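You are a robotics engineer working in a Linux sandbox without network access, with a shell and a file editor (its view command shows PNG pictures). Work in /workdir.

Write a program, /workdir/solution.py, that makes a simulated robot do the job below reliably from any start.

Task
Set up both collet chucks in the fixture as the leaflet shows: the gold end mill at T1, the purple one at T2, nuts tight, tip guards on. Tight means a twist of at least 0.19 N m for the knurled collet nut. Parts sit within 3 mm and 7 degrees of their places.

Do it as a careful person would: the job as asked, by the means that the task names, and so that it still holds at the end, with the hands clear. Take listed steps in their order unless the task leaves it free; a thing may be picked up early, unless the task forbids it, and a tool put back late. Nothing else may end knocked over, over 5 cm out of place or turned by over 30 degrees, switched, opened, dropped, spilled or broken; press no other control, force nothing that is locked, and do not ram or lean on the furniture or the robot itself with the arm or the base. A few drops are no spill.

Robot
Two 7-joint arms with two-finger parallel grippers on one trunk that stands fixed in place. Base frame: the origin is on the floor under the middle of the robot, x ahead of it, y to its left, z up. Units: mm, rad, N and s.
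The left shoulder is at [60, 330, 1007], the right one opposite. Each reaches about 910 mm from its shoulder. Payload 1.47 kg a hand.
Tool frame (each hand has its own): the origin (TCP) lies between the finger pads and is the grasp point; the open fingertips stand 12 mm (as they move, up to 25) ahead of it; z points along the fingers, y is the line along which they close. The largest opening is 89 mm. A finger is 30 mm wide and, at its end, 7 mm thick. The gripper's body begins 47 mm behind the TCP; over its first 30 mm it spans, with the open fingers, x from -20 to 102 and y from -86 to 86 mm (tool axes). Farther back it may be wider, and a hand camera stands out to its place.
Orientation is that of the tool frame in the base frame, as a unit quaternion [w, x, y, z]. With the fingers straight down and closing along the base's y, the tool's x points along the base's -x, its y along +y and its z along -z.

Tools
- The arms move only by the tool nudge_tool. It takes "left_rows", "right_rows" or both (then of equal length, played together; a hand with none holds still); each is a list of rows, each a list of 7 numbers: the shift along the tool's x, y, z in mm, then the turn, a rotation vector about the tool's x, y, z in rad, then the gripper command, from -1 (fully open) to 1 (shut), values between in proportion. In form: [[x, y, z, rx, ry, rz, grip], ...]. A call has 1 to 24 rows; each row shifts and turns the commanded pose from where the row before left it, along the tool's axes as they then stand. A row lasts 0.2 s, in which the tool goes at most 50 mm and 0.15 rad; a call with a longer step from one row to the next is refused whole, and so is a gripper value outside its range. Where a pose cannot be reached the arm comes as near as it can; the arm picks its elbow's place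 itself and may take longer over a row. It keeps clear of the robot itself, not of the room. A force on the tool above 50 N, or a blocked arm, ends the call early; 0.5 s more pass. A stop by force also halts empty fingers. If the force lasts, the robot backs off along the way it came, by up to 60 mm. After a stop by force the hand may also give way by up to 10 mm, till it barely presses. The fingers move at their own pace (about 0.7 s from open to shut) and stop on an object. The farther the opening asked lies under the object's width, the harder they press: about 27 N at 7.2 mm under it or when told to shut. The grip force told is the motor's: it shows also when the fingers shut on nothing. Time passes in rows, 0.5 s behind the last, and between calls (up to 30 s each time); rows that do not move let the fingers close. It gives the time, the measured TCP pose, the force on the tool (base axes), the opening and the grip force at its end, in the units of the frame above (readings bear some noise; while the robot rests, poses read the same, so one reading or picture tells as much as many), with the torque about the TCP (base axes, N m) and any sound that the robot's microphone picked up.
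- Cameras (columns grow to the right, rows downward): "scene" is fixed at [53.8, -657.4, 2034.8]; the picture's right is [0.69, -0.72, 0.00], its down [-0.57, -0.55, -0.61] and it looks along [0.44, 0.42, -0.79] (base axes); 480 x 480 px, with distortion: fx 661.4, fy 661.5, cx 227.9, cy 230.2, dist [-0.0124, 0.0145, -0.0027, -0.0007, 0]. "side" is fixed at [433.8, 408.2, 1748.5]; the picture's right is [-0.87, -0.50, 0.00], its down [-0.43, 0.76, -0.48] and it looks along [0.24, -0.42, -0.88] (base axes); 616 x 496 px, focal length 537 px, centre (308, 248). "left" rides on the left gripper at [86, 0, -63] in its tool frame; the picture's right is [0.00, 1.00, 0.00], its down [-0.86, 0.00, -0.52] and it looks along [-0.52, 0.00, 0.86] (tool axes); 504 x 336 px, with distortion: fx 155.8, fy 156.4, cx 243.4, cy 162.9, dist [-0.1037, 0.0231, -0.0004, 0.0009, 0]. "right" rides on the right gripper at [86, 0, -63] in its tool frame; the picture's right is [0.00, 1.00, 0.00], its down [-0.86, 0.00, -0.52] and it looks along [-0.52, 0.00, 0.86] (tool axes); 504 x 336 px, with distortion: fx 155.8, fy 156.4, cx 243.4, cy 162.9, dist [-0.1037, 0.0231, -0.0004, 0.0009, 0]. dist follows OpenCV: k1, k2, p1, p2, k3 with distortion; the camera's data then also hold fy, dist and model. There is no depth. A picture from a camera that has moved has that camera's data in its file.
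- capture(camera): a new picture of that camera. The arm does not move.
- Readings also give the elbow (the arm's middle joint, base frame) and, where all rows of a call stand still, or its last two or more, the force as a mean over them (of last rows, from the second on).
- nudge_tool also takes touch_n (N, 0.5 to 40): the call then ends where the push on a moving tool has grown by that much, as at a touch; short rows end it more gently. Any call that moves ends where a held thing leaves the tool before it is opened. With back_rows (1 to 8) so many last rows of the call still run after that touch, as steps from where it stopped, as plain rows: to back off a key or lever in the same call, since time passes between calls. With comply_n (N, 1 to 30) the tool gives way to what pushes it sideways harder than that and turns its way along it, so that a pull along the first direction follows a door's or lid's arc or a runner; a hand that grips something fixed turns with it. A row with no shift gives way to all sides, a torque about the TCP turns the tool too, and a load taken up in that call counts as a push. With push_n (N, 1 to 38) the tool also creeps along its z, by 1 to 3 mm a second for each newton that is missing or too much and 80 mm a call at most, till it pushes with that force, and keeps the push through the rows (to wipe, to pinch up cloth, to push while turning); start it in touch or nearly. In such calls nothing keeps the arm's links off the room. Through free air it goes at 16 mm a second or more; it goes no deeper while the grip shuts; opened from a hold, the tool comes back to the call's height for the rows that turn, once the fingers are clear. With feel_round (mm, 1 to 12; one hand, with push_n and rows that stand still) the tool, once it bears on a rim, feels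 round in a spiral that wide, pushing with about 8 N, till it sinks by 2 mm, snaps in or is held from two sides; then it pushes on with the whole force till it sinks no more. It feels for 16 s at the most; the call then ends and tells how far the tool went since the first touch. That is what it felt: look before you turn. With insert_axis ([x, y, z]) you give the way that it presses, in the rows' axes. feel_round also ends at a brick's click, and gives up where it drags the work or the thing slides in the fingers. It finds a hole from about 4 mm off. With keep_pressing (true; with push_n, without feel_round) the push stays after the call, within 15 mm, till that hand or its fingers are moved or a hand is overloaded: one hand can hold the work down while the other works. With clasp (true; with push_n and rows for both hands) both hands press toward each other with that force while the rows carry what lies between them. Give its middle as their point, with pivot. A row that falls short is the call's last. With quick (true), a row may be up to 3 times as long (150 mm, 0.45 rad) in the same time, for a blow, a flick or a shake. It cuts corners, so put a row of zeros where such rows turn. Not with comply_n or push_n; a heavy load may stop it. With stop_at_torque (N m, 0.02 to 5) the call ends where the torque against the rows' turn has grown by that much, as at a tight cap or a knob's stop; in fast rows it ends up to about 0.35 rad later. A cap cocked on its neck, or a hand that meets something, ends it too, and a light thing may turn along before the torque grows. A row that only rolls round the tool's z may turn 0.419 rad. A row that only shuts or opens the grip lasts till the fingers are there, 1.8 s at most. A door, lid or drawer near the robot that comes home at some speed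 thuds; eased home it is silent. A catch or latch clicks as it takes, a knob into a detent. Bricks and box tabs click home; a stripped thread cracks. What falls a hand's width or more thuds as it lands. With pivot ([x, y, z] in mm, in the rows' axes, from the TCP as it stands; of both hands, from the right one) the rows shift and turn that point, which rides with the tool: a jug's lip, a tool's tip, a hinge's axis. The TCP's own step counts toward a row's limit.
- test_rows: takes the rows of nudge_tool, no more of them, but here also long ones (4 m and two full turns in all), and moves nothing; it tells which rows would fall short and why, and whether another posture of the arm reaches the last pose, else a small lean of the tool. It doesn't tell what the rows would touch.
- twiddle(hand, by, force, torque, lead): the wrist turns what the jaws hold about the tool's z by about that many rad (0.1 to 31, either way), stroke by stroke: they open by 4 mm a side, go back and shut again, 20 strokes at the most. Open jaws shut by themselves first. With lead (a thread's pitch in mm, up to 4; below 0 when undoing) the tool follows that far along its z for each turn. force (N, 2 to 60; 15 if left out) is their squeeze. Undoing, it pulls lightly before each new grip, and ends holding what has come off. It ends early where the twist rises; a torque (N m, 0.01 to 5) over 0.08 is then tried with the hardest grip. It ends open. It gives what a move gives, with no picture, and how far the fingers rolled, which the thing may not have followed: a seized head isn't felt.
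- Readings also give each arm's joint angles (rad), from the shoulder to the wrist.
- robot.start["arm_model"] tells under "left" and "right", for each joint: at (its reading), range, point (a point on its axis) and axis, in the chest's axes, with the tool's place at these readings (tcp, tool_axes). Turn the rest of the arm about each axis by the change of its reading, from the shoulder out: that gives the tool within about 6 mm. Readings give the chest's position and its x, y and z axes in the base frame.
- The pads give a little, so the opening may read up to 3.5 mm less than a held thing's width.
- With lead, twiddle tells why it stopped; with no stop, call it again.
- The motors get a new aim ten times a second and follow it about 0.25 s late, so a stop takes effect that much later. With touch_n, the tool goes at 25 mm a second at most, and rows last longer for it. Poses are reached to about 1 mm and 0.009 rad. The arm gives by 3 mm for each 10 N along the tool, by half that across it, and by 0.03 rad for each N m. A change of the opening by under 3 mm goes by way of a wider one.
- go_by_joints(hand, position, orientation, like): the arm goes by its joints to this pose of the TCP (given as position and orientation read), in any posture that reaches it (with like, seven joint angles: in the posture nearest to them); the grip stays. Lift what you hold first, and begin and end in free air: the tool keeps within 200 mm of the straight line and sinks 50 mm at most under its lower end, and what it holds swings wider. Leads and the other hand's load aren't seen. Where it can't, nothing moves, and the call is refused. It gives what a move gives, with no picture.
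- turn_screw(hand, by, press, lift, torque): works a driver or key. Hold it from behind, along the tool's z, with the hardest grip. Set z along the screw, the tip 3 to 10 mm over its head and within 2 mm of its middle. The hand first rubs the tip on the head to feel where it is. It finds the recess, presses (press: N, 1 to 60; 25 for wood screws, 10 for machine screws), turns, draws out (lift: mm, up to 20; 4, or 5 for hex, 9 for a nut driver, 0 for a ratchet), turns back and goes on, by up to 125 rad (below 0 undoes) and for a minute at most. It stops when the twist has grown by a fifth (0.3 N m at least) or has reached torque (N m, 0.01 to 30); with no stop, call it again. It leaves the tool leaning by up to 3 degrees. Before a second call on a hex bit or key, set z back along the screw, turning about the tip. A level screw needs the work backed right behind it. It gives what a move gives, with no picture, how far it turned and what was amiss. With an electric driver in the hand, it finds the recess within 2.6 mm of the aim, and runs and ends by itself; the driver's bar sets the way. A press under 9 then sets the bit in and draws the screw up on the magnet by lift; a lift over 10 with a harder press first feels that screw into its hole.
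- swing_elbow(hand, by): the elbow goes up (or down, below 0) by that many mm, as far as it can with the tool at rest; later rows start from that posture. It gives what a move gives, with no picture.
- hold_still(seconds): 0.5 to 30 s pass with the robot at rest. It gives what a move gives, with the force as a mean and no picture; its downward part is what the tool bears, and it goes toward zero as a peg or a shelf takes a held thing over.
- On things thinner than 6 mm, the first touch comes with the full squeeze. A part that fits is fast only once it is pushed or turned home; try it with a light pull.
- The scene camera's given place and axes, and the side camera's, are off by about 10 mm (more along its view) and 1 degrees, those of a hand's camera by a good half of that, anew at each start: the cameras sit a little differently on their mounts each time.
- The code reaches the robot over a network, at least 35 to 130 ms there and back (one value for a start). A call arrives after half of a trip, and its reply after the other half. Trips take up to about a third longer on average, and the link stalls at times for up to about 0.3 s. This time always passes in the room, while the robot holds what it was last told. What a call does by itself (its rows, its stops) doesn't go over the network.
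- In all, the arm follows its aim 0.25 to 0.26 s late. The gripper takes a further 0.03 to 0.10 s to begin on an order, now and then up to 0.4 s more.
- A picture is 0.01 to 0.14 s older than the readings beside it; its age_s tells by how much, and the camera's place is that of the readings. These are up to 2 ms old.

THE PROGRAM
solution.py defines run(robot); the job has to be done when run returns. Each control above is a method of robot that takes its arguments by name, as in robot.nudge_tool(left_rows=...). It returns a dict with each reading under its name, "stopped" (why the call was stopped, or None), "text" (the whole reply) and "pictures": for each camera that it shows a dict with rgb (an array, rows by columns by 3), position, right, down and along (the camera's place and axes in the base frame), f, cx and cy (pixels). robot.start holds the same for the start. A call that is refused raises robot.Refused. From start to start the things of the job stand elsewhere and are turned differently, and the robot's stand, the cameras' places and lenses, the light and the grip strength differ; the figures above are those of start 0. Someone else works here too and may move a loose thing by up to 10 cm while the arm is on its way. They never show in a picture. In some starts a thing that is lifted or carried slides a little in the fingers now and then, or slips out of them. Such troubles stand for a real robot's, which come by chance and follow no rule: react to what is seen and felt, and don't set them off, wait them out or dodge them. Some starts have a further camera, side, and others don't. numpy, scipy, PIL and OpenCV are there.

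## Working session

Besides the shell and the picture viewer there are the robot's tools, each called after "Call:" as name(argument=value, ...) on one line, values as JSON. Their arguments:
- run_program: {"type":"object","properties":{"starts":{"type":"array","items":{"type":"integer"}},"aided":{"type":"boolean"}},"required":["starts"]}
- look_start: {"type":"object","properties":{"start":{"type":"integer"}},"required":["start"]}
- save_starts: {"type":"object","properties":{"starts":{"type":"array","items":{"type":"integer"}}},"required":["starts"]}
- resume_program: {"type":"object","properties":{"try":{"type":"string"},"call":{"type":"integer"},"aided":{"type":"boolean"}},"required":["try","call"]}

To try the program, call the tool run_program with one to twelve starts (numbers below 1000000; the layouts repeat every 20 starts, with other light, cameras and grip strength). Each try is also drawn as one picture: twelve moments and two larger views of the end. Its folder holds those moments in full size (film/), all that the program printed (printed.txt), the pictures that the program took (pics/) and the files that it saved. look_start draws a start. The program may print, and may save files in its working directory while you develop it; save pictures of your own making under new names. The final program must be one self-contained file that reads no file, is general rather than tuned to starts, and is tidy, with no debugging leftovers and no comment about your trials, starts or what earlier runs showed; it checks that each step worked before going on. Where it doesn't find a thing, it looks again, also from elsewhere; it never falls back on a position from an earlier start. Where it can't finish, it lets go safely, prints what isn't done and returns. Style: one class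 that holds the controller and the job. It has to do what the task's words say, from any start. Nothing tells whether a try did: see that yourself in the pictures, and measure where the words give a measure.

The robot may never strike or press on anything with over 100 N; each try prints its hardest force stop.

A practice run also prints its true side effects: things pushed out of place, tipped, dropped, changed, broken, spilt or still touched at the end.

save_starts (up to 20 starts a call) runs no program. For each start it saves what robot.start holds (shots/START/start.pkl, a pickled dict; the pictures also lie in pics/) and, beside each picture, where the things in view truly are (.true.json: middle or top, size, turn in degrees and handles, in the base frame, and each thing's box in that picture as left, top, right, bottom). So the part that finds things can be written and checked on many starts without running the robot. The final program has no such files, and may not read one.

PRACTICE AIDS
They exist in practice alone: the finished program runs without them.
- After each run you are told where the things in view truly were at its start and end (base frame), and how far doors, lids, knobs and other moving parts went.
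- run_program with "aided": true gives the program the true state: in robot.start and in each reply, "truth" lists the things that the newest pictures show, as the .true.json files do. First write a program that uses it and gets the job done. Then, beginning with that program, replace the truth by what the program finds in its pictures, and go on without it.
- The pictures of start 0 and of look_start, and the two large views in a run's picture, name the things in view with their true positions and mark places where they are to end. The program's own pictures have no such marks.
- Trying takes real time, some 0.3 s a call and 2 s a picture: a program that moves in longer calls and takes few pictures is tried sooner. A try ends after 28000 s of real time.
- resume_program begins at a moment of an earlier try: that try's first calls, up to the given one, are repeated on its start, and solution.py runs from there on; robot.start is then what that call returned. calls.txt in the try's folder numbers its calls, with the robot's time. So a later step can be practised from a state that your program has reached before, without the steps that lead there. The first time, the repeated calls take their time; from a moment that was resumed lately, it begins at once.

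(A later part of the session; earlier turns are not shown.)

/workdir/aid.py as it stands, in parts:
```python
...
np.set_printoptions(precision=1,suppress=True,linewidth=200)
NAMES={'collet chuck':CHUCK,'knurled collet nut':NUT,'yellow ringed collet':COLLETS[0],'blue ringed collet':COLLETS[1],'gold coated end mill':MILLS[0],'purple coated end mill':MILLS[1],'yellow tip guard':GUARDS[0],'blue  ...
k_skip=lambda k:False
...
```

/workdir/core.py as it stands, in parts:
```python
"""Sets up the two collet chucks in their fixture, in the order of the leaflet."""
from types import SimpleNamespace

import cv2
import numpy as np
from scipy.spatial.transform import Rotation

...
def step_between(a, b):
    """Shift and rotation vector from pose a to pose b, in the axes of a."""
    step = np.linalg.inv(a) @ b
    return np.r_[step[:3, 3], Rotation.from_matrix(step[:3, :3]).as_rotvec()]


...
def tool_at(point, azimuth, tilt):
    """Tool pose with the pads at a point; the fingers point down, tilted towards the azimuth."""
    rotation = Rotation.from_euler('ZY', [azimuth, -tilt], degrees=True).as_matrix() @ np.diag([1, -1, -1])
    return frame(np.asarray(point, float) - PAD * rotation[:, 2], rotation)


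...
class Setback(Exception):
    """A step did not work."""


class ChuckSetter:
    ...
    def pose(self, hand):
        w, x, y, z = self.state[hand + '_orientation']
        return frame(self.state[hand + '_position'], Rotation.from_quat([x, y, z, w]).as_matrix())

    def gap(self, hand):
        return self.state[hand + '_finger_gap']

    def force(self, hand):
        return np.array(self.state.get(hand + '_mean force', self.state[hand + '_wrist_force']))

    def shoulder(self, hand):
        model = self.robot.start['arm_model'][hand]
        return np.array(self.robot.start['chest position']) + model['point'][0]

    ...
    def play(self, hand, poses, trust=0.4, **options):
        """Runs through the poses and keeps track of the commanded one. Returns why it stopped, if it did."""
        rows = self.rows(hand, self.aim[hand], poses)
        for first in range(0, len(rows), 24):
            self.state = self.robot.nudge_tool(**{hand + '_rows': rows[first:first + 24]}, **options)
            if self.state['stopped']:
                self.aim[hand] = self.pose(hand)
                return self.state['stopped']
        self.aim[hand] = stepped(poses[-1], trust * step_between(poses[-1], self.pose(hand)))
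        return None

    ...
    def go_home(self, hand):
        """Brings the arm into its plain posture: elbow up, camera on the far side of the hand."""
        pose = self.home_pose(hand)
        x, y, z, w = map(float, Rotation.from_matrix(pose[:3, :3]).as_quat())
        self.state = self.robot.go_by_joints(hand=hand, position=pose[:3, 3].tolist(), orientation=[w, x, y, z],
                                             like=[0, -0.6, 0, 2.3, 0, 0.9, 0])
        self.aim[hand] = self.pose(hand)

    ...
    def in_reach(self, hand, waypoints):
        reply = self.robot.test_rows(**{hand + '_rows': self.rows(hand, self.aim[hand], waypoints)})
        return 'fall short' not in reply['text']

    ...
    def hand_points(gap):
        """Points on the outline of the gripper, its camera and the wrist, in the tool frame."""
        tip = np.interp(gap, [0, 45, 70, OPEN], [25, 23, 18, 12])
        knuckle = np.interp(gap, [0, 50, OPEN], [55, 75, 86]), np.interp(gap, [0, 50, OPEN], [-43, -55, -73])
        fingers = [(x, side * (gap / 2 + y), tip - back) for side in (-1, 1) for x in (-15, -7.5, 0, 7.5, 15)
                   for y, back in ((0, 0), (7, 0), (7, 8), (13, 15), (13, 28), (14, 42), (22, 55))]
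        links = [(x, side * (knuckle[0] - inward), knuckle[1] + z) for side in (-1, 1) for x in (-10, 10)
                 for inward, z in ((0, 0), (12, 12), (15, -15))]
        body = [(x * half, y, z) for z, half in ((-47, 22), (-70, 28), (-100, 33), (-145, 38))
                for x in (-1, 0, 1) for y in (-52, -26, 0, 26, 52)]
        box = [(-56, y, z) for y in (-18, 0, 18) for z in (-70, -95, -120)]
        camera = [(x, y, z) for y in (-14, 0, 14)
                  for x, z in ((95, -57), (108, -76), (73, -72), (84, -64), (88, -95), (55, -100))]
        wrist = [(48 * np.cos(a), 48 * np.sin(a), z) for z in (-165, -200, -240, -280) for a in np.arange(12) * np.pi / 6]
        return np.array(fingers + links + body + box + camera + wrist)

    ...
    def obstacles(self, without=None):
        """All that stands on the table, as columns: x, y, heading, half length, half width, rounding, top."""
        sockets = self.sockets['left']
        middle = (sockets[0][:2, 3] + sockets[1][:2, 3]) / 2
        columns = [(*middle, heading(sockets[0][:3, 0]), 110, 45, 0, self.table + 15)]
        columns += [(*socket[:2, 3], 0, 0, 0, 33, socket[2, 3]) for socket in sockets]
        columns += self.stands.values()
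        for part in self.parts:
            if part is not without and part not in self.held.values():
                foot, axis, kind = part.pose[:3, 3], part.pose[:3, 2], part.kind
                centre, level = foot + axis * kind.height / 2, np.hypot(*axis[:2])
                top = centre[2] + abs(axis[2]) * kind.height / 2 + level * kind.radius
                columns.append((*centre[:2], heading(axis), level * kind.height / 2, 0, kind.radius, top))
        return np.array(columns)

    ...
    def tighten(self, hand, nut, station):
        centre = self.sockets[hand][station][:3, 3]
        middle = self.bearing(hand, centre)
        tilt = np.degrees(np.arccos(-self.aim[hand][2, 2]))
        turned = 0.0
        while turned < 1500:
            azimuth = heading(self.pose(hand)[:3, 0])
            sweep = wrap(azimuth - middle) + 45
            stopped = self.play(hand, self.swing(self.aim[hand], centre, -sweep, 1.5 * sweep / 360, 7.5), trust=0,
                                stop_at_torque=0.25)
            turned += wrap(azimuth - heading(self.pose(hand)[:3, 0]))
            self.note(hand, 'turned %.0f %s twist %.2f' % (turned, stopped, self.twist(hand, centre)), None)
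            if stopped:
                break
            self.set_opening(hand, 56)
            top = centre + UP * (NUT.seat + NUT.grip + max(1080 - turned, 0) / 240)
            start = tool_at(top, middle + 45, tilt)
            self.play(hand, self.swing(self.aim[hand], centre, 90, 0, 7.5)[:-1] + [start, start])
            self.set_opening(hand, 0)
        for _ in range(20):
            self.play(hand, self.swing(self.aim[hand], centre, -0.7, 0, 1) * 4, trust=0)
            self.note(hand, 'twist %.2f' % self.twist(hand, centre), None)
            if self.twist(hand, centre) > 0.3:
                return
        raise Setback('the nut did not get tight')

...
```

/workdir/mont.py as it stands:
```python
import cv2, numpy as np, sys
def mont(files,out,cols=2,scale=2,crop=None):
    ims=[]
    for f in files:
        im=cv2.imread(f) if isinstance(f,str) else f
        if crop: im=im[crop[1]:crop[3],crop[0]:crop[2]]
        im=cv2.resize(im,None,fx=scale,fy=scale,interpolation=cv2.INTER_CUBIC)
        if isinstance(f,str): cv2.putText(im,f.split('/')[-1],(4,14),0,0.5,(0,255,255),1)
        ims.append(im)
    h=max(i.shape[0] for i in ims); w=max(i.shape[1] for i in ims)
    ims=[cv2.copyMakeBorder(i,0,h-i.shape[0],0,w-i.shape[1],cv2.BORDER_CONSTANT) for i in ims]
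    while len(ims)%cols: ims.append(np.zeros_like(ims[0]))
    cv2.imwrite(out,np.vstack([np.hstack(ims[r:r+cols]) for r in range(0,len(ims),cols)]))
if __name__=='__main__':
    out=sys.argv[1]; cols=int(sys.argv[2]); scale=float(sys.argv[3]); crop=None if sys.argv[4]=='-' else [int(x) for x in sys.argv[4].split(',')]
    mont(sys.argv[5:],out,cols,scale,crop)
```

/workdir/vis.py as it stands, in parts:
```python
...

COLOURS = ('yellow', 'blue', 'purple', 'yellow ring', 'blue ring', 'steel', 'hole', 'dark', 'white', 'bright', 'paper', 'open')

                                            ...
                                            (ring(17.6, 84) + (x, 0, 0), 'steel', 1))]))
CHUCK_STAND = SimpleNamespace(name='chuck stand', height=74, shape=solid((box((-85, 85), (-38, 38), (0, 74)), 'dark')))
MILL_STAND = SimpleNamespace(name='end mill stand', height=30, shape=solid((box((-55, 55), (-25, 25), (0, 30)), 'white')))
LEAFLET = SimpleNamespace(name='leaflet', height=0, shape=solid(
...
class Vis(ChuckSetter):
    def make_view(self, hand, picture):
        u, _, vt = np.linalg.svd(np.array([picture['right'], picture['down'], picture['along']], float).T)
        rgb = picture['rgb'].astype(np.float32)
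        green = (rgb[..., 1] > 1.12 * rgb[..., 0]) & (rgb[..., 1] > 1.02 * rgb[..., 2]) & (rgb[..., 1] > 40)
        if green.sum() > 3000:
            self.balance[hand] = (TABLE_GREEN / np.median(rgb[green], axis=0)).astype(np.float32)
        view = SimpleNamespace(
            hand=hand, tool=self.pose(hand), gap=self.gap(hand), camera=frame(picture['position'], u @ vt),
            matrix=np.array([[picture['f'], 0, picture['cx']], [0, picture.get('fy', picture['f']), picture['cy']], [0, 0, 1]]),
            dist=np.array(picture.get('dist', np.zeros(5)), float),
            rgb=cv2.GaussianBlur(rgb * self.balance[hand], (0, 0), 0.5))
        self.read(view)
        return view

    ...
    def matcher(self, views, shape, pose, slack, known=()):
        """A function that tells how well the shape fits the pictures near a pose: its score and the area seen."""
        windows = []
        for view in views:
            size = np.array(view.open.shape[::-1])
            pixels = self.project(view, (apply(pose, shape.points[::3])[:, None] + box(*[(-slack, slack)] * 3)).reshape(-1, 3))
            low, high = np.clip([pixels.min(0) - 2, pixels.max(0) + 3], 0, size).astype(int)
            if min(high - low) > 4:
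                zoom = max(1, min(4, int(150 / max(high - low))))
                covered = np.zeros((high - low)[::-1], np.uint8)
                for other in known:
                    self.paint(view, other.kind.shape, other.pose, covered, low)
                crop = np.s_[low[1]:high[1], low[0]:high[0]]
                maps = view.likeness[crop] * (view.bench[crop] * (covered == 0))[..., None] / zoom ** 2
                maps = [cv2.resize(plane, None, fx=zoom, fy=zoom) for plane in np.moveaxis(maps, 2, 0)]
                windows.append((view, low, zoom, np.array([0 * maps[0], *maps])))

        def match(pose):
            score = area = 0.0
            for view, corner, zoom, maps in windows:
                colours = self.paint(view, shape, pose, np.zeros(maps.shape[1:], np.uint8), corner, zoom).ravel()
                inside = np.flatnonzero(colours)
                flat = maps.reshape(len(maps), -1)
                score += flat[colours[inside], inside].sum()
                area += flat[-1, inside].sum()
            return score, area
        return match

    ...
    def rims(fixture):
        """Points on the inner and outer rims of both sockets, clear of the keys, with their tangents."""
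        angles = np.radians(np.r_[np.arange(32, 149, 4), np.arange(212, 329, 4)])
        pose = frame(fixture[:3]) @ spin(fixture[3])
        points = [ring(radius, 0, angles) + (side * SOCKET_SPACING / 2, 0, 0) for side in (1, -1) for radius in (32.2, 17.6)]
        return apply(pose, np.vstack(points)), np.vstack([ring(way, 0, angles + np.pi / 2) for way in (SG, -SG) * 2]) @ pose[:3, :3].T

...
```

View /workdir/v/a.png

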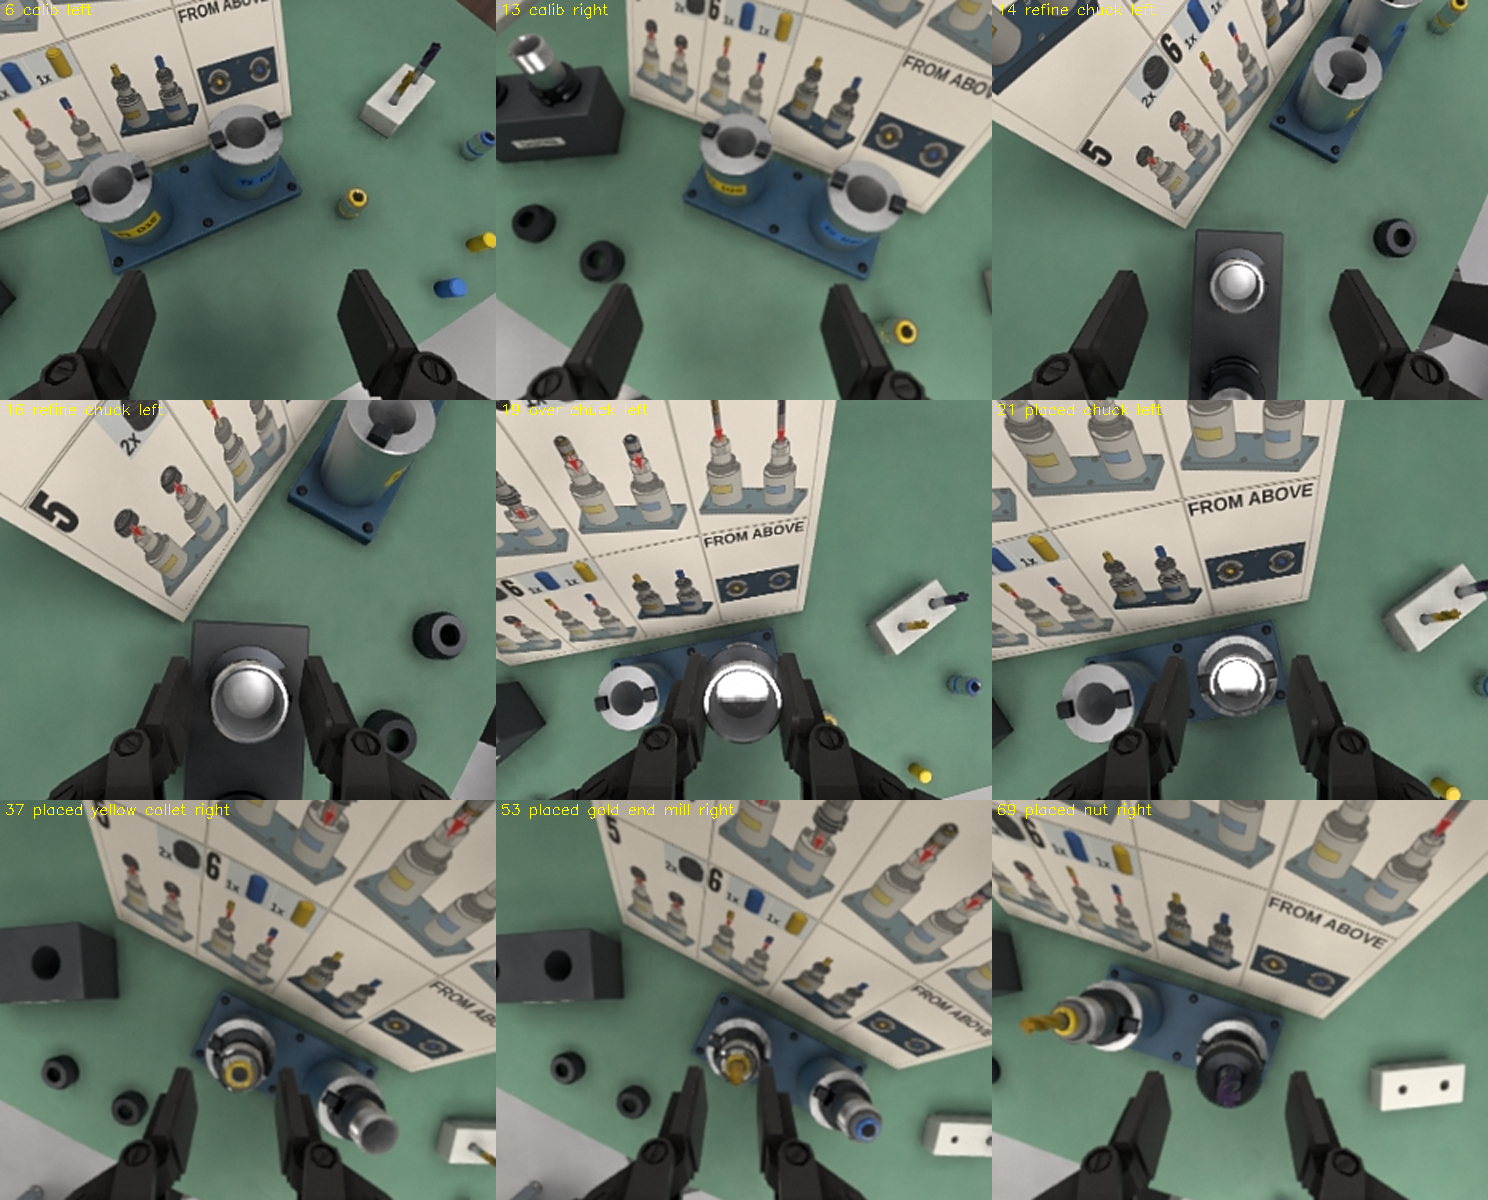

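```bash
cd /workdir; mkdir -p old; cp core.py vis.py aid.py off.py old/; cat > sol.py <<'E'
"""Sets up the two collet chucks in their fixture, in the order of the leaflet.

The hand cameras are calibrated on the fixture's socket rims, and things are found by fitting coloured
models to the pictures. Each part is lowered by touch and then looked at from two sides. Lengths are in
mm and angles in degrees; a pose is a 4 x 4 matrix, and a thing's pose is that of its foot.
"""
import itertools
from types import SimpleNamespace as Record

import cv2
import numpy as np
from scipy.optimize import least_squares
from scipy.spatial.transform import Rotation

UP = np.array([0.0, 0.0, 1.0])
OPEN = 89.0
PAD = 10.0
CAMERA = np.array([86.0, 0.0, -63.0])
LONGEST_STRETCH = 638.0
SOCKET_SPACING = 120.0
TABLE_GREEN = np.array([100.0, 135.0, 115.0])
COLOURS = ('yellow', 'blue', 'purple', 'yellow ring', 'blue ring', 'steel', 'hole', 'dark', 'white', 'bright', 'paper', 'seen')
X, Y, Z, ROLL, PITCH, YAW = range(6)


def frame(position=(0, 0, 0), rotation=np.eye(3)):
    pose = np.eye(4)
    pose[:3, :3], pose[:3, 3] = rotation, position
    return pose


def spin(degrees, lean=0.0):
    """A turn about z, after which z leans towards the new x."""
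    return frame(rotation=Rotation.from_euler('ZY', [degrees, lean], degrees=True).as_matrix())


def lift(height):
    return frame(height * UP)


def apply(pose, points):
    return points @ pose[:3, :3].T + pose[:3, 3]


def wrap(degrees):
    return (degrees + 180) % 360 - 180


def heading(vector):
    return np.degrees(np.arctan2(vector[1], vector[0]))


def step_between(a, b):
    """Shift and rotation vector from pose a to pose b, in the axes of a."""
    step = np.linalg.inv(a) @ b
    return np.r_[step[:3, 3], Rotation.from_matrix(step[:3, :3]).as_rotvec()]


def stepped(pose, step):
    return pose @ frame(step[:3], Rotation.from_rotvec(step[3:]).as_matrix())


def line(start, end, stride, turn=0.14):
    """Poses along the straight way from start to end, at most a stride and a turn (rad) apart."""
    shift, rotation = end[:3, 3] - start[:3, 3], step_between(start, end)[3:]
    count = int(max(1, np.ceil(np.linalg.norm(shift) / stride), np.ceil(np.linalg.norm(rotation) / turn)))
    return [frame(shift * part) @ stepped(start, np.r_[0, 0, 0, rotation * part]) for part in np.arange(1, count + 1) / count]


def arc(start, centre, degrees, stride, sink=0.0):
    """Poses that swing the start round the upright through a centre, sinking on the way."""
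    count = int(np.ceil(abs(degrees) / stride))
    return [frame(centre - UP * sink * part) @ spin(degrees * part) @ frame(-centre) @ start
            for part in np.arange(1, count + 1) / count]


def tool_at(point, azimuth, tilt):
    """Tool pose with the pads at a point; the fingers point down, tilted towards the azimuth."""
    return frame(point) @ spin(azimuth, -tilt) @ np.diag([1, -1, -1, 1]) @ lift(-PAD)


def soft(value, edge, width):
    return np.clip((value - edge) / width + 0.5, 0, 1)


def ring(radius, height, angles=np.arange(20) * np.pi / 10):
    return np.c_[radius * np.cos(angles), radius * np.sin(angles), np.full(len(angles), height, float)]


def box(x, y, z):
    return np.array(list(itertools.product(x, y, z)), float)


def cone(low, high, low_radius, high_radius, colour, x=0.0):
    return np.vstack([ring(low_radius, low), ring(high_radius, high)]) + (x, 0, 0), colour, 0


def disc(height, radius, facing, colour='hole', x=0.0):
    return ring(radius, height) + (x, 0, 0), colour, facing


def solid(*pieces):
    """A shape of convex pieces, each with its points, its colour and the way along z that it faces, if any."""
    ends = np.cumsum([0] + [len(points) for points, _, _ in pieces])
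    return Record(points=np.vstack([points for points, _, _ in pieces]),
                  levels=np.array([points[:, 2].mean() for points, _, _ in pieces]),
                  pieces=[(slice(a, b), COLOURS.index(colour) + 1, facing)
                          for a, b, (_, colour, facing) in zip(ends, ends[1:], pieces)])


def part_kind(name, height, radius, width, grip, seat, entry, entered, body, crown, lean=90.0, bed=None):
    """Describes a part.

    width and grip: the fingers' opening on it and the pads' height over its foot. seat: its foot's height over the
    socket's rim when fitted. entry and entered: the heights over the seat where it meets its mate and where it is
    surely in or on it. crown: the pieces that still show then. lean and bed: its tilt and its middle's height when lying.
    """
    return Record(name=name, height=height, radius=radius, width=width, grip=grip, seat=seat, entry=entry, entered=entered,
                  shape=solid(*body, *crown), crown=solid(*crown), lean=lean, bed=bed or radius)


def collet(colour, bore):
    return part_kind(colour + ' collet', 36, 13, 25.5, 36, 26, 26, 18,
                     [disc(0, bore, -1), cone(0, 14, 11.7, 12.3, 'steel'), cone(14, 18, 12.4, 12.4, colour + ' ring'),
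                      cone(18, 27, 12.4, 12.7, 'steel')],
                     [cone(27, 33, 12.7, 12.9, 'steel'), cone(33, 36, 10, 9, colour + ' ring'), disc(36, bore, 1)])


def end_mill(coating, colour, height, radius):
    return part_kind(coating + ' end mill', height, radius, 2 * radius, height - 2, 26, 36, 24,
                     [cone(0, height - 24.5, radius, radius, 'steel')],
                     [cone(height - 24.5, height, radius - 0.4, radius - 0.4, colour)])


def guard(colour, radius, seat):
    return part_kind(colour + ' tip guard', 25, radius, 2 * radius, 27, seat, 22, 15,
                     [disc(0, radius - 3, -1)], [cone(0, 25, radius, radius, colour)])


CHUCK = part_kind('chuck', 118, 25, 34, 108, -66, 74, 20,
                  [cone(0, 15, 5.5, 4, 'dark'), cone(15, 66, 9, 16, 'steel'), cone(66, 84, 25, 25, 'dark'),
                   cone(84, 104, 17.5, 17.5, 'steel')],
                  [cone(104, 118, 17, 17, 'bright'), disc(118, 13, 1, 'steel')], lean=73.0, bed=22.0)
NUT = part_kind('nut', 22, 22.5, 44, 21, 46, 48, 5, [disc(0, 17, -1)],
                [cone(0, 16, 22.5, 22.5, 'dark'), cone(16, 22, 22.5, 17.5, 'dark'), disc(22, 11, 1)])
COLLETS = collet('yellow', 5.3), collet('blue', 6.3)
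MILLS = end_mill('gold', 'yellow', 66, 5), end_mill('purple', 'purple', 73, 6)
GUARDS = guard('yellow', 8.5, 70), guard('blue', 9.5, 77)
PARTS = (CHUCK, CHUCK, NUT, NUT, *COLLETS, *MILLS, *GUARDS)
NUT_PITCH, NUT_TURNS, NUT_TWIST = 1.5, 3, 0.3

# Blocks are the obstacles that a furnishing makes: x, y, half length, half width, rounding, top.
FIXTURE = Record(
    name='fixture', height=84, blocks=[(0, 0, 110, 45, 0, 15), (-60, 0, 0, 0, 33, 84), (60, 0, 0, 0, 33, 84)],
    shape=solid((box((-110, 110), (-45, 45), (0, 14)), 'blue ring', 0), *[
        piece for x in (-60, 60) for piece in (cone(14, 83, 32, 32, 'blue ring', x), cone(83, 84, 32, 32, 'white', x),
                                               disc(84, 17.6, 1, 'steel', x))]))
LABEL = solid(cone(25, 50, 32, 32, 'yellow'))
LEAFLET = Record(
    name='leaflet', colour='white', height=100, holds=(), places=(),
    blocks=[(0, y / 2, 210, 95 - y / 2, 0, min(2 * y + 30, 265)) for y in range(0, 135, 15)],
    shape=solid((np.array([(x, y, z) for x in (-210, 210) for y, z in ((-95, 0), (39, 265), (95, 0))], float), 'paper', 0)))
CHUCK_STAND = Record(
    name='chuck stand', colour='dark', height=74, holds=(CHUCK,), places=((-45, 0, 8), (45, 0, 8)),
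    blocks=[(0, 0, 85, 38, 0, 74)], shape=solid((box((-85, 85), (-38, 38), (0, 74)), 'dark', 0)))
MILL_STAND = Record(
    name='end mill stand', colour='white', height=30, holds=MILLS, places=((-28, 0, 6), (28, 0, 6)),
    blocks=[(0, 0, 55, 25, 0, 30)], shape=solid((box((-55, 55), (-25, 25), (0, 30)), 'white', 0)))


class Setback(Exception):
    """A step did not work."""


class ChuckSetter:
    def __init__(self, robot):
        self.robot = robot
        self.state = robot.start
        self.arms = [Record(name=name, side=side, opening=OPEN, parked=False, mount=np.zeros(6), balance=np.ones(3), fixture=None,
                            shoulder=np.add(robot.start['chest position'], robot.start['arm_model'][name]['point'][0]))
                     for name, side in (('left', 1), ('right', -1))]
        self.arm = self.arms[0]
        self.furniture = []
        self.loose = []
        self.fitted = []
        self.load = None

    # ------------------------------------------------------------------ motion

    def reading(self, name):
        return np.array(self.state[self.arm.name + '_' + name])

    def pose(self):
        w, x, y, z = self.reading('orientation')
        return frame(self.reading('position'), Rotation.from_quat([x, y, z, w]).as_matrix())

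    def gap(self):
        return float(self.reading('finger_gap'))

    def rows(self, poses):
        grip = 1 - 2 * self.arm.opening / OPEN
        return [[*map(float, step_between(a, b)), grip] for a, b in zip([self.arm.aim, *poses], poses)]

    def play(self, poses, trust=0.4, **options):
        """Runs through the poses and keeps track of the commanded one. Returns why it stopped, if it did."""
        rows, self.arm.parked = self.rows(poses), False
        for first in range(0, len(rows), 24):
            self.state = self.robot.nudge_tool(**{self.arm.name + '_rows': rows[first:first + 24]}, **options)
            if self.state['stopped']:
                self.arm.aim = self.pose()
                return self.state['stopped']
        self.arm.aim = stepped(poses[-1], trust * step_between(poses[-1], self.pose()))
        return None

    def go(self, *waypoints, stride=40.0, trust=0.6, **options):
        """A move that nothing should stop."""
        poses = [pose for start, end in zip([self.arm.aim, *waypoints], waypoints) for pose in line(start, end, stride)]
        stopped = self.play(poses + poses[-1:], trust, **options)
        if stopped:
            raise Setback(stopped)

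    def touch(self, end, force):
        """Creeps towards a pose until the hand meets that force."""
        stopped = self.play(line(self.arm.aim, end, 2.5), trust=0, touch_n=force)
        self.check_load()
        return stopped

    def set_opening(self, opening):
        self.arm.opening = float(min(opening, OPEN))
        self.play([self.arm.aim], trust=0)

    def home_pose(self):
        return tool_at(self.arm.shoulder + (400, 0, -10), 0, 20)

    def go_home(self):
        """Brings the arm into its plain posture: elbow up, camera on the far side of the hand."""
        pose = self.home_pose()
        x, y, z, w = map(float, Rotation.from_matrix(pose[:3, :3]).as_quat())
        self.state = self.robot.go_by_joints(hand=self.arm.name, position=pose[:3, 3].tolist(), orientation=[w, x, y, z],
                                             like=[0, -0.6, 0, 2.3, 0, 0.9, 0])
        self.arm.aim, self.arm.parked = self.pose(), True

    def park(self):
        if not self.arm.parked:
            self.travel(self.home_pose())
            self.go_home()

    def use(self, arm):
        """Makes an arm the working one, once the other is out of its way."""
        if arm is not self.arm:
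            self.park()
            self.arm = arm

    def in_reach(self, waypoints):
        return 'fall short' not in self.robot.test_rows(**{self.arm.name + '_rows': self.rows(waypoints)})['text']

    # --------------------------------------------------------------- clearance

    @property
    def table(self):
        return self.arm.fixture[2, 3]

    @staticmethod
    def finger_geometry(gap):
        """How far ahead of the TCP the fingertips are at an opening, and the y and z of the outer knuckles."""
        return (np.interp(gap, [0, 45, 70, OPEN], [25, 23, 18, 12]),
                np.interp(gap, [0, 50, OPEN], [55, 75, 86]), np.interp(gap, [0, 50, OPEN], [-43, -55, -73]))

    def hand_points(self, gap):
        """Points on the outline of the gripper, its camera and the wrist, in the tool frame."""
        tip, knuckle_y, knuckle_z = self.finger_geometry(gap)
        fingers = [(x, side * (gap / 2 + y), tip - back) for side in (-1, 1) for x in (-15, -7.5, 0, 7.5, 15)
                   for y, back in ((0, 0), (7, 0), (7, 8), (13, 15), (13, 28), (14, 42), (22, 55))]
        links = [(x, side * (knuckle_y - inward), knuckle_z + z) for side in (-1, 1) for x in (-10, 10)
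                 for inward, z in ((0, 0), (12, 12), (15, -15))]
        body = [(x * half, y, z) for z, half in ((-47, 22), (-70, 28), (-100, 33), (-145, 38))
                for x in (-1, 0, 1) for y in (-52, -26, 0, 26, 52)]
        camera = [(x, y, z) for y in (-14, 0, 14)
                  for x, z in ((95, -57), (108, -76), (73, -72), (84, -64), (88, -95), (55, -100))]
        wrist = [ring(48, z, np.arange(12) * np.pi / 6) for z in (-165, -200, -240, -280)]
        return np.vstack([fingers, links, body, camera, *wrist, box([-56], (-18, 0, 18), (-70, -95, -120)),
                          box([-125], (-45, 0, 45), (-210, -250, -290))])

    def outline(self):
        """Points on the hand as it is now and on what it holds."""
        points = [self.hand_points(self.gap())]
        if self.load:
            kind = self.load.kind
            points += [apply(self.load.hold, ring(kind.radius, z)[::2]) for z in np.linspace(0, kind.height, 4)]
        return np.vstack(points)

    def obstacles(self, without=None):
        """All that stands on the table, as columns: x, y, heading, half length, half width, rounding, top."""
        columns = [(*apply(thing.pose, np.array([x, y, 0]))[:2], heading(thing.pose[:3, 0]), *size, self.table + top)
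                   for thing in self.furniture for x, y, *size, top in thing.kind.blocks]
        for part in self.loose + self.fitted:
            if part is not without and part is not self.load:
                axis, half, radius = part.pose[:3, 2], part.kind.height / 2, part.kind.radius
                centre, level = part.pose[:3, 3] + axis * half, np.hypot(*axis[:2])
                columns.append((*centre[:2], heading(axis), level * half, 0, radius, centre[2] + abs(axis[2]) * half + level * radius))
        return np.array(columns)

    @staticmethod
    def clearance(points, columns):
        x, y, angle, length, width, rounding, top = columns.T[:, :, None]
        cos, sin = np.cos(np.radians(angle)), np.sin(np.radians(angle))
        dx, dy = points[:, 0] - x, points[:, 1] - y
        along, across = np.abs(dx * cos + dy * sin) - length, np.abs(dy * cos - dx * sin) - width
        beside = np.hypot(np.maximum(along, 0), np.maximum(across, 0)) + np.minimum(np.maximum(along, across), 0) - rounding
        above = points[:, 2] - top
        return np.where((beside > 0) & (above > 0), np.hypot(beside, above), np.maximum(beside, above)).min()

    def headroom(self, poses, points, margin=18.0):
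        """How far the poses have to be raised for the points to clear the table and all that is on it."""
        swept, columns = np.vstack([apply(pose, points) for pose in poses]), self.obstacles()
        rise = max(self.table + margin - swept[:, 2].min(), 0)
        while self.clearance(swept + rise * UP, columns) < margin:
            rise += 6
        return rise

    def raised(self, pose, gap=OPEN):
        return lift(self.headroom([pose], self.hand_points(gap))) @ pose

    def travel(self, end):
        """Goes up, across at the lowest height that clears everything, and down."""
        start = self.arm.aim
        level = max(start[2, 3], end[2, 3])
        corners = [lift(level - pose[2, 3]) @ pose for pose in (start, end)]
        rise = lift(self.headroom([corners[0], *line(*corners, 12.0, 0.1)], self.outline()))
        over = [rise @ corner for corner, base in zip(corners, (start, end)) if level + rise[2, 3] > base[2, 3] + 0.5]
        self.go(*over, end, stride=30 if self.load else 45, trust=0.7)
        self.check_load()

    # ------------------------------------------------------------------ vision

    def look(self):
        """A picture from the working hand's camera, with its colours balanced on the green table."""
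        arm = self.arm
        picture = self.robot.capture(camera=arm.name)['pictures'][arm.name]
        rgb = picture['rgb'].astype(np.float32)
        green = (rgb[..., 1] > 1.12 * rgb[..., 0]) & (rgb[..., 1] > 1.02 * rgb[..., 2]) & (rgb[..., 1] > 40)
        if green.sum() > 3000:
            arm.balance = TABLE_GREEN / np.median(rgb[green], axis=0)
        u, _, vt = np.linalg.svd(np.array([picture['right'], picture['down'], picture['along']], float).T)
        view = Record(arm=arm, camera=frame(picture['position'], u @ vt), dist=np.array(picture.get('dist', np.zeros(5)), float),
                      matrix=np.array([[picture['f'], 0, picture['cx']], [0, picture.get('fy', picture['f']), picture['cy']], [0, 0, 1]]),
                      rgb=cv2.GaussianBlur(rgb * arm.balance.astype(np.float32), (0, 0), 0.5))
        self.mark_hand(view)
        self.read_colours(view)
        return view

    @staticmethod
    def project(view, points, mount=None):
        camera = stepped(view.camera, view.arm.mount if mount is None else mount)
        local = (points - camera[:3, 3]) @ camera[:3, :3]
        x, y = local[:, :2].T / np.maximum(local[:, 2], 1.0)
        k1, k2, p1, p2, k3 = view.dist
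        r2 = np.minimum(x * x + y * y, 4.0)
        radial = 1 + r2 * (k1 + r2 * (k2 + r2 * k3))
        bent = np.c_[x * radial + 2 * p1 * x * y + p2 * (r2 + 2 * x * x), y * radial + p1 * (r2 + 2 * y * y) + 2 * p2 * x * y]
        return np.clip(bent * view.matrix.diagonal()[:2] + view.matrix[:2, 2], -2000, 2000)

    @staticmethod
    def on_level(view, pixels, height):
        """Where the rays through the pixels meet a level."""
        camera = stepped(view.camera, view.arm.mount)
        flat = cv2.undistortPointsIter(np.array(pixels, float).reshape(-1, 1, 2), view.matrix, view.dist, None, None,
                                       (cv2.TERM_CRITERIA_COUNT, 30, 0)).reshape(-1, 2)
        rays = np.c_[flat, np.ones(len(flat))] @ camera[:3, :3].T
        return camera[:3, 3] + rays * ((height - camera[2, 3]) / np.minimum(rays[:, 2:], -1e-3))

    def mark_hand(self, view):
        """Marks where the hand leaves the picture open."""
        inner = self.gap() / 2
        tip, knuckle_y, knuckle_z = self.finger_geometry(self.gap())
        finger = [box((-15, 15), (inner, inner + 7), (tip, tip - 16)), box((-15, 15), (inner, inner + 13), (tip - 15, tip - 45)),
                  np.vstack([box((-14, 14), (inner, inner + 20), (tip - 42, tip - 65)),
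                             box((-12, 12), (knuckle_y, inner), (knuckle_z, -75))])]
        hidden = np.zeros(view.rgb.shape[:2], np.uint8)
        for points in [box((-22, 24), (-54, 54), (-46, -52))] + [piece * (1, side, 1) for piece in finger for side in (-1, 1)]:
            cv2.fillConvexPoly(hidden, cv2.convexHull(self.project(view, apply(self.pose(), points)).round().astype(np.int32)), 1)
        view.open = 1.0 - cv2.dilate(hidden, np.ones((3, 3), np.uint8)).astype(np.float32)

    @staticmethod
    def read_colours(view):
        """Notes how much each pixel looks like a thing and like each colour, and where the bench is."""
        r, g, b = cv2.split(view.rgb)
        total = r + g + b + 30
        green, warm, light = (2 * g - r - b) / total, (r - b) / total, (r + g + b) / 350
        thing = 1 - soft(green, 0.085, 0.07) * soft(-warm, -0.04, 0.08) * soft(warm, -0.12, 0.06) * soft(light, 0.4, 0.2)
        purple = soft(0.5 * warm - green, 0.03, 0.08)
        yellow, blue = soft(warm, 0.11, 0.16), soft(-warm - 0.5 * green, 0.12, 0.16) * (1 - purple)
        plain = thing * (1 - yellow) * (1 - blue) * (1 - purple)
        likeness = {
            'yellow': 2 * yellow - 1, 'blue': 2 * blue - 1, 'purple': 2 * purple - 1,
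            'yellow ring': 0.6 * thing + 1.2 * soft(warm, 0.1, 0.18) - 0.8,
            'blue ring': 0.6 * thing + 1.2 * soft(-warm - 0.5 * green, 0.06, 0.14) * (1 - purple) - 0.8,
            'steel': 0.3 * thing + 0.6 * plain - 0.3, 'hole': 1.2 * soft(-light, -0.75, 0.5) - 0.6,
            'dark': 2 * plain * soft(-light, -1.05, 0.5) - 1, 'white': 2 * plain * soft(light, 0.8, 0.5) - 1,
            'bright': plain * (0.3 + 1.4 * soft(light, 0.75, 0.4)) - 0.7,
            'paper': thing * (1 + soft(light, 0.8, 0.5)) - 1, 'seen': np.ones_like(thing)}
        bench = np.zeros(thing.shape, np.uint8)
        bare = cv2.findNonZero(cv2.erode((thing < 0.3).astype(np.uint8), np.ones((5, 5), np.uint8)))
        if bare is not None:
            cv2.fillConvexPoly(bench, cv2.convexHull(bare), 1)
        view.thing, view.bench, view.likeness = thing, bench * view.open, np.dstack([likeness[colour] for colour in COLOURS])

    def paint(self, view, shape, pose, canvas, corner=(0, 0), zoom=1.0):
        """Draws a shape at a pose, each piece with the number of its colour, the far ones first."""
        eye = (view.camera[:3, 3] - pose[:3, 3]) @ pose[:3, 2]
        pixels = ((self.project(view, apply(pose, shape.points)) - corner + 0.5) * zoom * 16 - 8).astype(np.int32)
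        for k in np.argsort(-np.abs(shape.levels - eye)):
            rows, colour, facing = shape.pieces[k]
            if facing * (eye - shape.levels[k]) >= 0:
                cv2.fillConvexPoly(canvas, cv2.convexHull(pixels[rows]), colour, cv2.LINE_8, 4)
        return canvas

    def unexplained(self, view, known):
        """The part of the bench in a picture that no known thing covers."""
        covered = np.zeros(view.bench.shape, np.uint8)
        for thing in known:
            self.paint(view, thing.kind.shape, thing.pose, covered)
        return view.bench * (covered == 0)

    def matcher(self, views, shape, pose, slack, known=None):
        """A function that tells how well the shape fits the pictures at poses near this one: score and area seen.

        With a list of known things, only the bench between them counts.
        """
        windows = []
        for view in views:
            pixels = self.project(view, (apply(pose, shape.points[::3])[:, None] + box(*[(-slack, slack)] * 3)).reshape(-1, 3))
            low, high = np.clip([pixels.min(0) - 2, pixels.max(0) + 3], 0, view.open.shape[::-1]).astype(int)
            if min(high - low) > 4:
                zoom, crop = max(1, min(4, int(150 / max(high - low)))), np.s_[low[1]:high[1], low[0]:high[0]]
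                counts = view.open if known is None else self.unexplained(view, known)
                maps = [cv2.resize(plane * counts[crop] / zoom ** 2, None, fx=zoom, fy=zoom)
                        for plane in np.moveaxis(view.likeness[crop], 2, 0)]
                windows.append((view, low, zoom, np.array([0 * maps[0], *maps])))

        def match(trial):
            score = area = 0.0
            for view, corner, zoom, maps in windows:
                colours = self.paint(view, shape, trial, np.zeros(maps.shape[1:], np.uint8), corner, zoom).ravel()
                inside, flat = np.flatnonzero(colours), maps.reshape(len(maps), -1)
                score += flat[colours[inside], inside].sum()
                area += flat[-1, inside].sum()
            return score, area
        return match

    def fit_shape(self, views, shape, pose, free, first=4.0, last=0.2, known=None):
        """Climbs from a pose to the best fit along the free axes, in strides from first to last."""
        match = self.matcher(views, shape, pose, 3 * first, known)
        middle = shape.points.mean(0)
        lever = np.linalg.norm(shape.points - middle, axis=1).max()
        best, stride = match(pose), first
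        while stride >= last:
            improved = False
            for axis in free:
                for step in np.outer((stride, -stride), np.eye(6)[axis]):
                    centre = apply(pose, middle)
                    trial = stepped(frame(centre), step / (1, 1, 1, lever, lever, lever)) @ frame(-centre) @ pose
                    result = match(trial)
                    if result[0] > best[0]:
                        pose, best, improved = trial, result, True
                        break
            stride /= 1 if improved else 2
        return Record(pose=pose, score=best[0], area=best[1], quality=best[0] / (best[1] + 5))

    def spots(self, view, colour, height, known, least):
        """Where the three largest unexplained patches of a colour lie, if they are at that height."""
        mask = (view.likeness[..., COLOURS.index(colour)] > 0) & (self.unexplained(view, known) > 0)
        _, _, stats, centres = cv2.connectedComponentsWithStats(
            cv2.erode(mask.astype(np.uint8), np.ones((2, 2), np.uint8)), connectivity=4)
        order = [k for k in 1 + np.argsort(-stats[1:, cv2.CC_STAT_AREA])[:3] if stats[k, cv2.CC_STAT_AREA] >= least]
        return self.on_level(view, centres[order], height) if order else np.zeros((0, 3))

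    # ------------------------------------------------------------- calibration

    def find_fixture(self, views):
        """The fixture's rough pose, from its blue plate as the two cameras see it."""
        sight_lines = [[(view.camera[:3, 3], point) for point in self.spots(view, 'blue', 0, (), 30)] for view in views]
        found = []
        for (eye_a, a), (eye_b, b) in itertools.product(*sight_lines):
            (s, t), *_ = np.linalg.lstsq(np.c_[a - eye_a, eye_b - b], eye_b - eye_a, rcond=None)
            point = eye_a + s * (a - eye_a)
            if np.linalg.norm(point - eye_b - t * (b - eye_b)) < 40 and s > 0.1:
                found += [self.fit_shape(views, FIXTURE.shape, frame(point - 20 * UP) @ spin(angle), (X, Y, Z, YAW), 16, 0.5, ())
                          for angle in (0, 45, 90, 135)]
        best = max(found, key=lambda sighting: sighting.score, default=None)
        return best.pose if best and best.quality > 0.2 else None

    @staticmethod
    def rims(fixture):
        """Points on the inner and outer rims of both sockets, clear of the keys, with their tangents."""
        angles = np.radians(np.r_[np.arange(32, 149, 4), np.arange(212, 329, 4)])
        points = [ring(radius, FIXTURE.height, angles) + (side * SOCKET_SPACING / 2, 0, 0)
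                  for side in (1, -1) for radius in (32.2, 17.6)]
        tangents = [ring(way, 0, angles + np.pi / 2) for way in (-1, 1, -1, 1)]
        return apply(fixture, np.vstack(points)), np.vstack(tangents) @ fixture[:3, :3].T

    def edges(self, view, points, tangents, window):
        """The strongest bright-to-dark edge across each point: its pixel, the normal there, and whether it is usable."""
        pixels = self.project(view, points)
        along = self.project(view, points + 0.1 * tangents) - pixels
        normals = np.c_[along[:, 1], -along[:, 0]] / (np.linalg.norm(along, axis=1)[:, None] + 1e-9)
        offsets = np.arange(-window - 0.5, window + 0.51, 0.25)
        samples = (pixels[:, None] + normals[:, None] * offsets[:, None]).astype(np.float32)
        profile = cv2.remap(view.rgb, samples, None, cv2.INTER_CUBIC)
        change, offsets = profile[:, 4:] - profile[:, :-4], offsets[2:-2]
        contrast = np.linalg.norm(change, axis=2) * (change[..., 0] < 0)
        best = np.argmax(contrast * np.exp(-(offsets / window) ** 2 / 3), axis=1)
        near = np.abs(offsets - offsets[best][:, None]) < 0.8
        weights = near * np.maximum(contrast - 0.7 * contrast[np.arange(len(best)), best][:, None], 0) + 1e-9
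        found = pixels + normals * ((weights @ offsets) / weights.sum(1))[:, None]
        usable = cv2.remap(view.open, pixels[None].astype(np.float32), None, cv2.INTER_LINEAR)[0] > 0.9
        return found, normals, usable & (contrast.max(1) > 8)

    def fit_rims(self, views):
        """Fits the fixture's pose and the camera's true seat on the hand to the socket rims. Returns the share that fits."""
        arm = self.arm
        for window in (9, 7, 5, 4, 3, 2, 2, 1.5, 1.5):
            found = [self.edges(view, *self.rims(arm.fixture), window) for view in views]

            def misses(values):
                points = self.rims(arm.fixture @ frame(values[:3]) @ spin(values[3]))[0]
                pixels = np.concatenate([((self.project(view, points[ok], values[4:]) - edge[ok]) * normals[ok]).sum(1)
                                         for view, (edge, normals, ok) in zip(views, found)])
                damped = np.sign(pixels) * np.sqrt(np.log1p((pixels / max(0.3, window / 5)) ** 2))
                return np.r_[damped, values[4:7] / 1.5, values[7:] / 0.003]

            result = least_squares(misses, np.r_[np.zeros(4), arm.mount], x_scale='jac', max_nfev=12)
            arm.fixture, arm.mount = arm.fixture @ frame(result.x[:3]) @ spin(result.x[3]), result.x[4:]
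        return np.mean(np.abs(result.fun) < 1)

    def calibrate(self):
        """Looks at the fixture from several sides, and turns its frame so that x points to T1 with its yellow label."""
        arm, views = self.arm, []
        for further in (0, 25):
            rim = arm.fixture[:3, 3] + FIXTURE.height * UP
            for turn, slant, distance in ((-45, 15, 200), (-20, 42, 240), (0, 0, 200), (25, 42, 240), (55, 15, 200)):
                self.travel(self.viewpoint(rim, arm.side * turn, slant, distance + further))
                views.append(self.look())
            arm.fixture = self.fit_shape(views, FIXTURE.shape, arm.fixture, (X, Y, Z, YAW), 8, 0.5).pose
            if self.fit_rims(views) > 0.5:
                sockets = [self.socket(station) for station in (0, 1)]
                yellow = [self.matcher(views, LABEL, socket, 0)(socket) for socket in lift(-FIXTURE.height) @ sockets]
                if sum(yellow[1]) > sum(yellow[0]):
                    arm.fixture = arm.fixture @ spin(180)
                return
        raise Setback('the sockets could not be measured')

    def get_bearings(self):
        for self.arm in self.arms:
            self.go_home()
        for shift in ((0, 0, 0), (60, -100, 30), (0, 60, 80)):
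            views = []
            for self.arm in self.arms:
                self.go(frame(np.multiply(shift, (1, self.arm.side, 1))) @ self.home_pose())
                views.append(self.look())
                self.go_home()
            fixture = self.find_fixture(views)
            if fixture is not None:
                break
        else:
            raise Setback('the fixture was not found')
        for arm in self.arms:
            arm.fixture = fixture
        self.furniture = [Record(kind=FIXTURE, pose=fixture)]
        for arm in self.arms[::-1]:
            self.use(arm)
            self.calibrate()
        self.furniture[0].pose = self.arm.fixture

    # ------------------------------------------------------------------ survey

    def bearing(self, point, arm=None):
        return heading(point - (arm or self.arm).shoulder)

    def viewpoint(self, point, turn, slant, distance):
        """A tool pose from which the camera sees a point at a slant from the upright, turned away from the arm's bearing."""
        azimuth = self.bearing(point) + turn
        pose = tool_at(point, azimuth, 26 + 0.5 * slant)
        pose[:3, 3] = point + distance * spin(azimuth, -slant)[:3, 2] - pose[:3, :3] @ CAMERA
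        return self.raised(pose)

    def survey(self, turn=0.0):
        """Looks over the whole bench with both hands, and finds the stands and the loose parts anew."""
        views = []
        for arm in sorted(self.arms, key=lambda arm: arm is not self.arm):
            self.use(arm)
            for back, aside in ((40, 90), (120, 260)):
                self.travel(self.viewpoint(arm.fixture[:3, 3] + (-back, arm.side * aside, 0), turn, 0, 320))
                views.append(self.look())
        self.take_stock(views)

    def take_stock(self, views):
        del self.furniture[1:]
        self.loose = [part for part in self.loose if part.perched]
        for kind in (LEAFLET, CHUCK_STAND, MILL_STAND):
            self.find_furnishing(views, kind)
        self.accept([self.in_stand(views, kind, stand.pose @ frame(place))
                     for stand in self.furniture[1:] for place in stand.kind.places for kind in stand.kind.holds])
        while self.missing():
            kinds = {kind.name: kind for kind in self.missing()}.values()
            if not self.accept([self.on_table(views, kind, point) for point in self.leftovers(views) for kind in kinds]):
                break

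    def known(self, without=None):
        return [thing for thing in self.furniture + self.loose + self.fitted if thing is not without]

    def missing(self):
        kinds = list(PARTS)
        for part in self.loose + self.fitted:
            kinds.remove(part.kind)
        return kinds

    def find_furnishing(self, views, kind):
        known = self.known()
        points = [point for view in views for point in self.spots(view, kind.colour, self.table + kind.height / 2, known, 150)]
        points = [point for k, point in enumerate(points) if all(np.linalg.norm(point - other) > 40 for other in points[:k])]
        found = [self.fit_shape(views, kind.shape, frame(point - UP * kind.height / 2) @ spin(angle), (X, Y, YAW), 16, 4, known)
                 for point in points for angle in ((-135, -90, -45) if kind is LEAFLET else (0, 45, 90, 135))]
        best = max(found, key=lambda sighting: sighting.score, default=None)
        if best and best.quality > 0.3:
            self.furniture.append(Record(kind=kind, pose=self.fit_shape(views, kind.shape, best.pose, (X, Y, YAW), 2, 0.25, known).pose))

    def leftovers(self, views):
        """Places on the bench where all views that see them show something that is not known yet."""
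        xs, ys = np.arange(-300, 240, 3.0), np.arange(-600, 600, 3.0)
        grid = box(xs, ys, [6]) + self.arm.fixture[:3, 3]
        seen = filled = 0
        for view in views:
            pixels = self.project(view, grid).astype(np.float32).reshape(len(xs), len(ys), 2)
            clear = cv2.erode(self.unexplained(view, self.known()), np.ones((3, 3), np.uint8))
            seen = seen + cv2.remap(clear, pixels, None, cv2.INTER_LINEAR)
            filled = filled + cv2.remap(clear * view.thing, pixels, None, cv2.INTER_LINEAR)
        mask = cv2.morphologyEx(((seen > 0.9) & (filled > 0.7 * seen)).astype(np.uint8), cv2.MORPH_OPEN, np.ones((2, 2), np.uint8))
        _, labels, stats, _ = cv2.connectedComponentsWithStats(mask)
        weights = [filled[labels == k].sum() for k in range(1, len(stats))]
        return [grid[labels.ravel() == k + 1].mean(0) for k in np.argsort(weights)[::-1][:14] if weights[k] > 8]

    def in_stand(self, views, kind, pose):
        return Record(kind=kind, posture='in stand', perched=False, **vars(self.fit_shape(views, kind.crown, pose, (X, Y), 2)))

    def on_table(self, views, kind, point, postures=('upright', 'lying')):
        """The best fit of a kind of part near a point on the table."""
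        spot, known, found = frame((*point[:2], self.table)), self.known(), []
        for posture in postures:
            if posture == 'lying':
                poses = [spot @ lift(kind.bed) @ spin(angle, kind.lean) @ lift(-kind.height / 2) for angle in range(0, 360, 20)]
                pose, free = max(poses, key=self.matcher(views, kind.shape, poses[0], kind.height / 2, known)), (X, Y, YAW)
            else:
                pose, free = spot if posture == 'upright' else spot @ lift(kind.height) @ spin(0, 180), (X, Y)
            found.append(Record(kind=kind, posture=posture, perched=False,
                                **vars(self.fit_shape(views, kind.shape, pose, free, 4, 0.5, known))))
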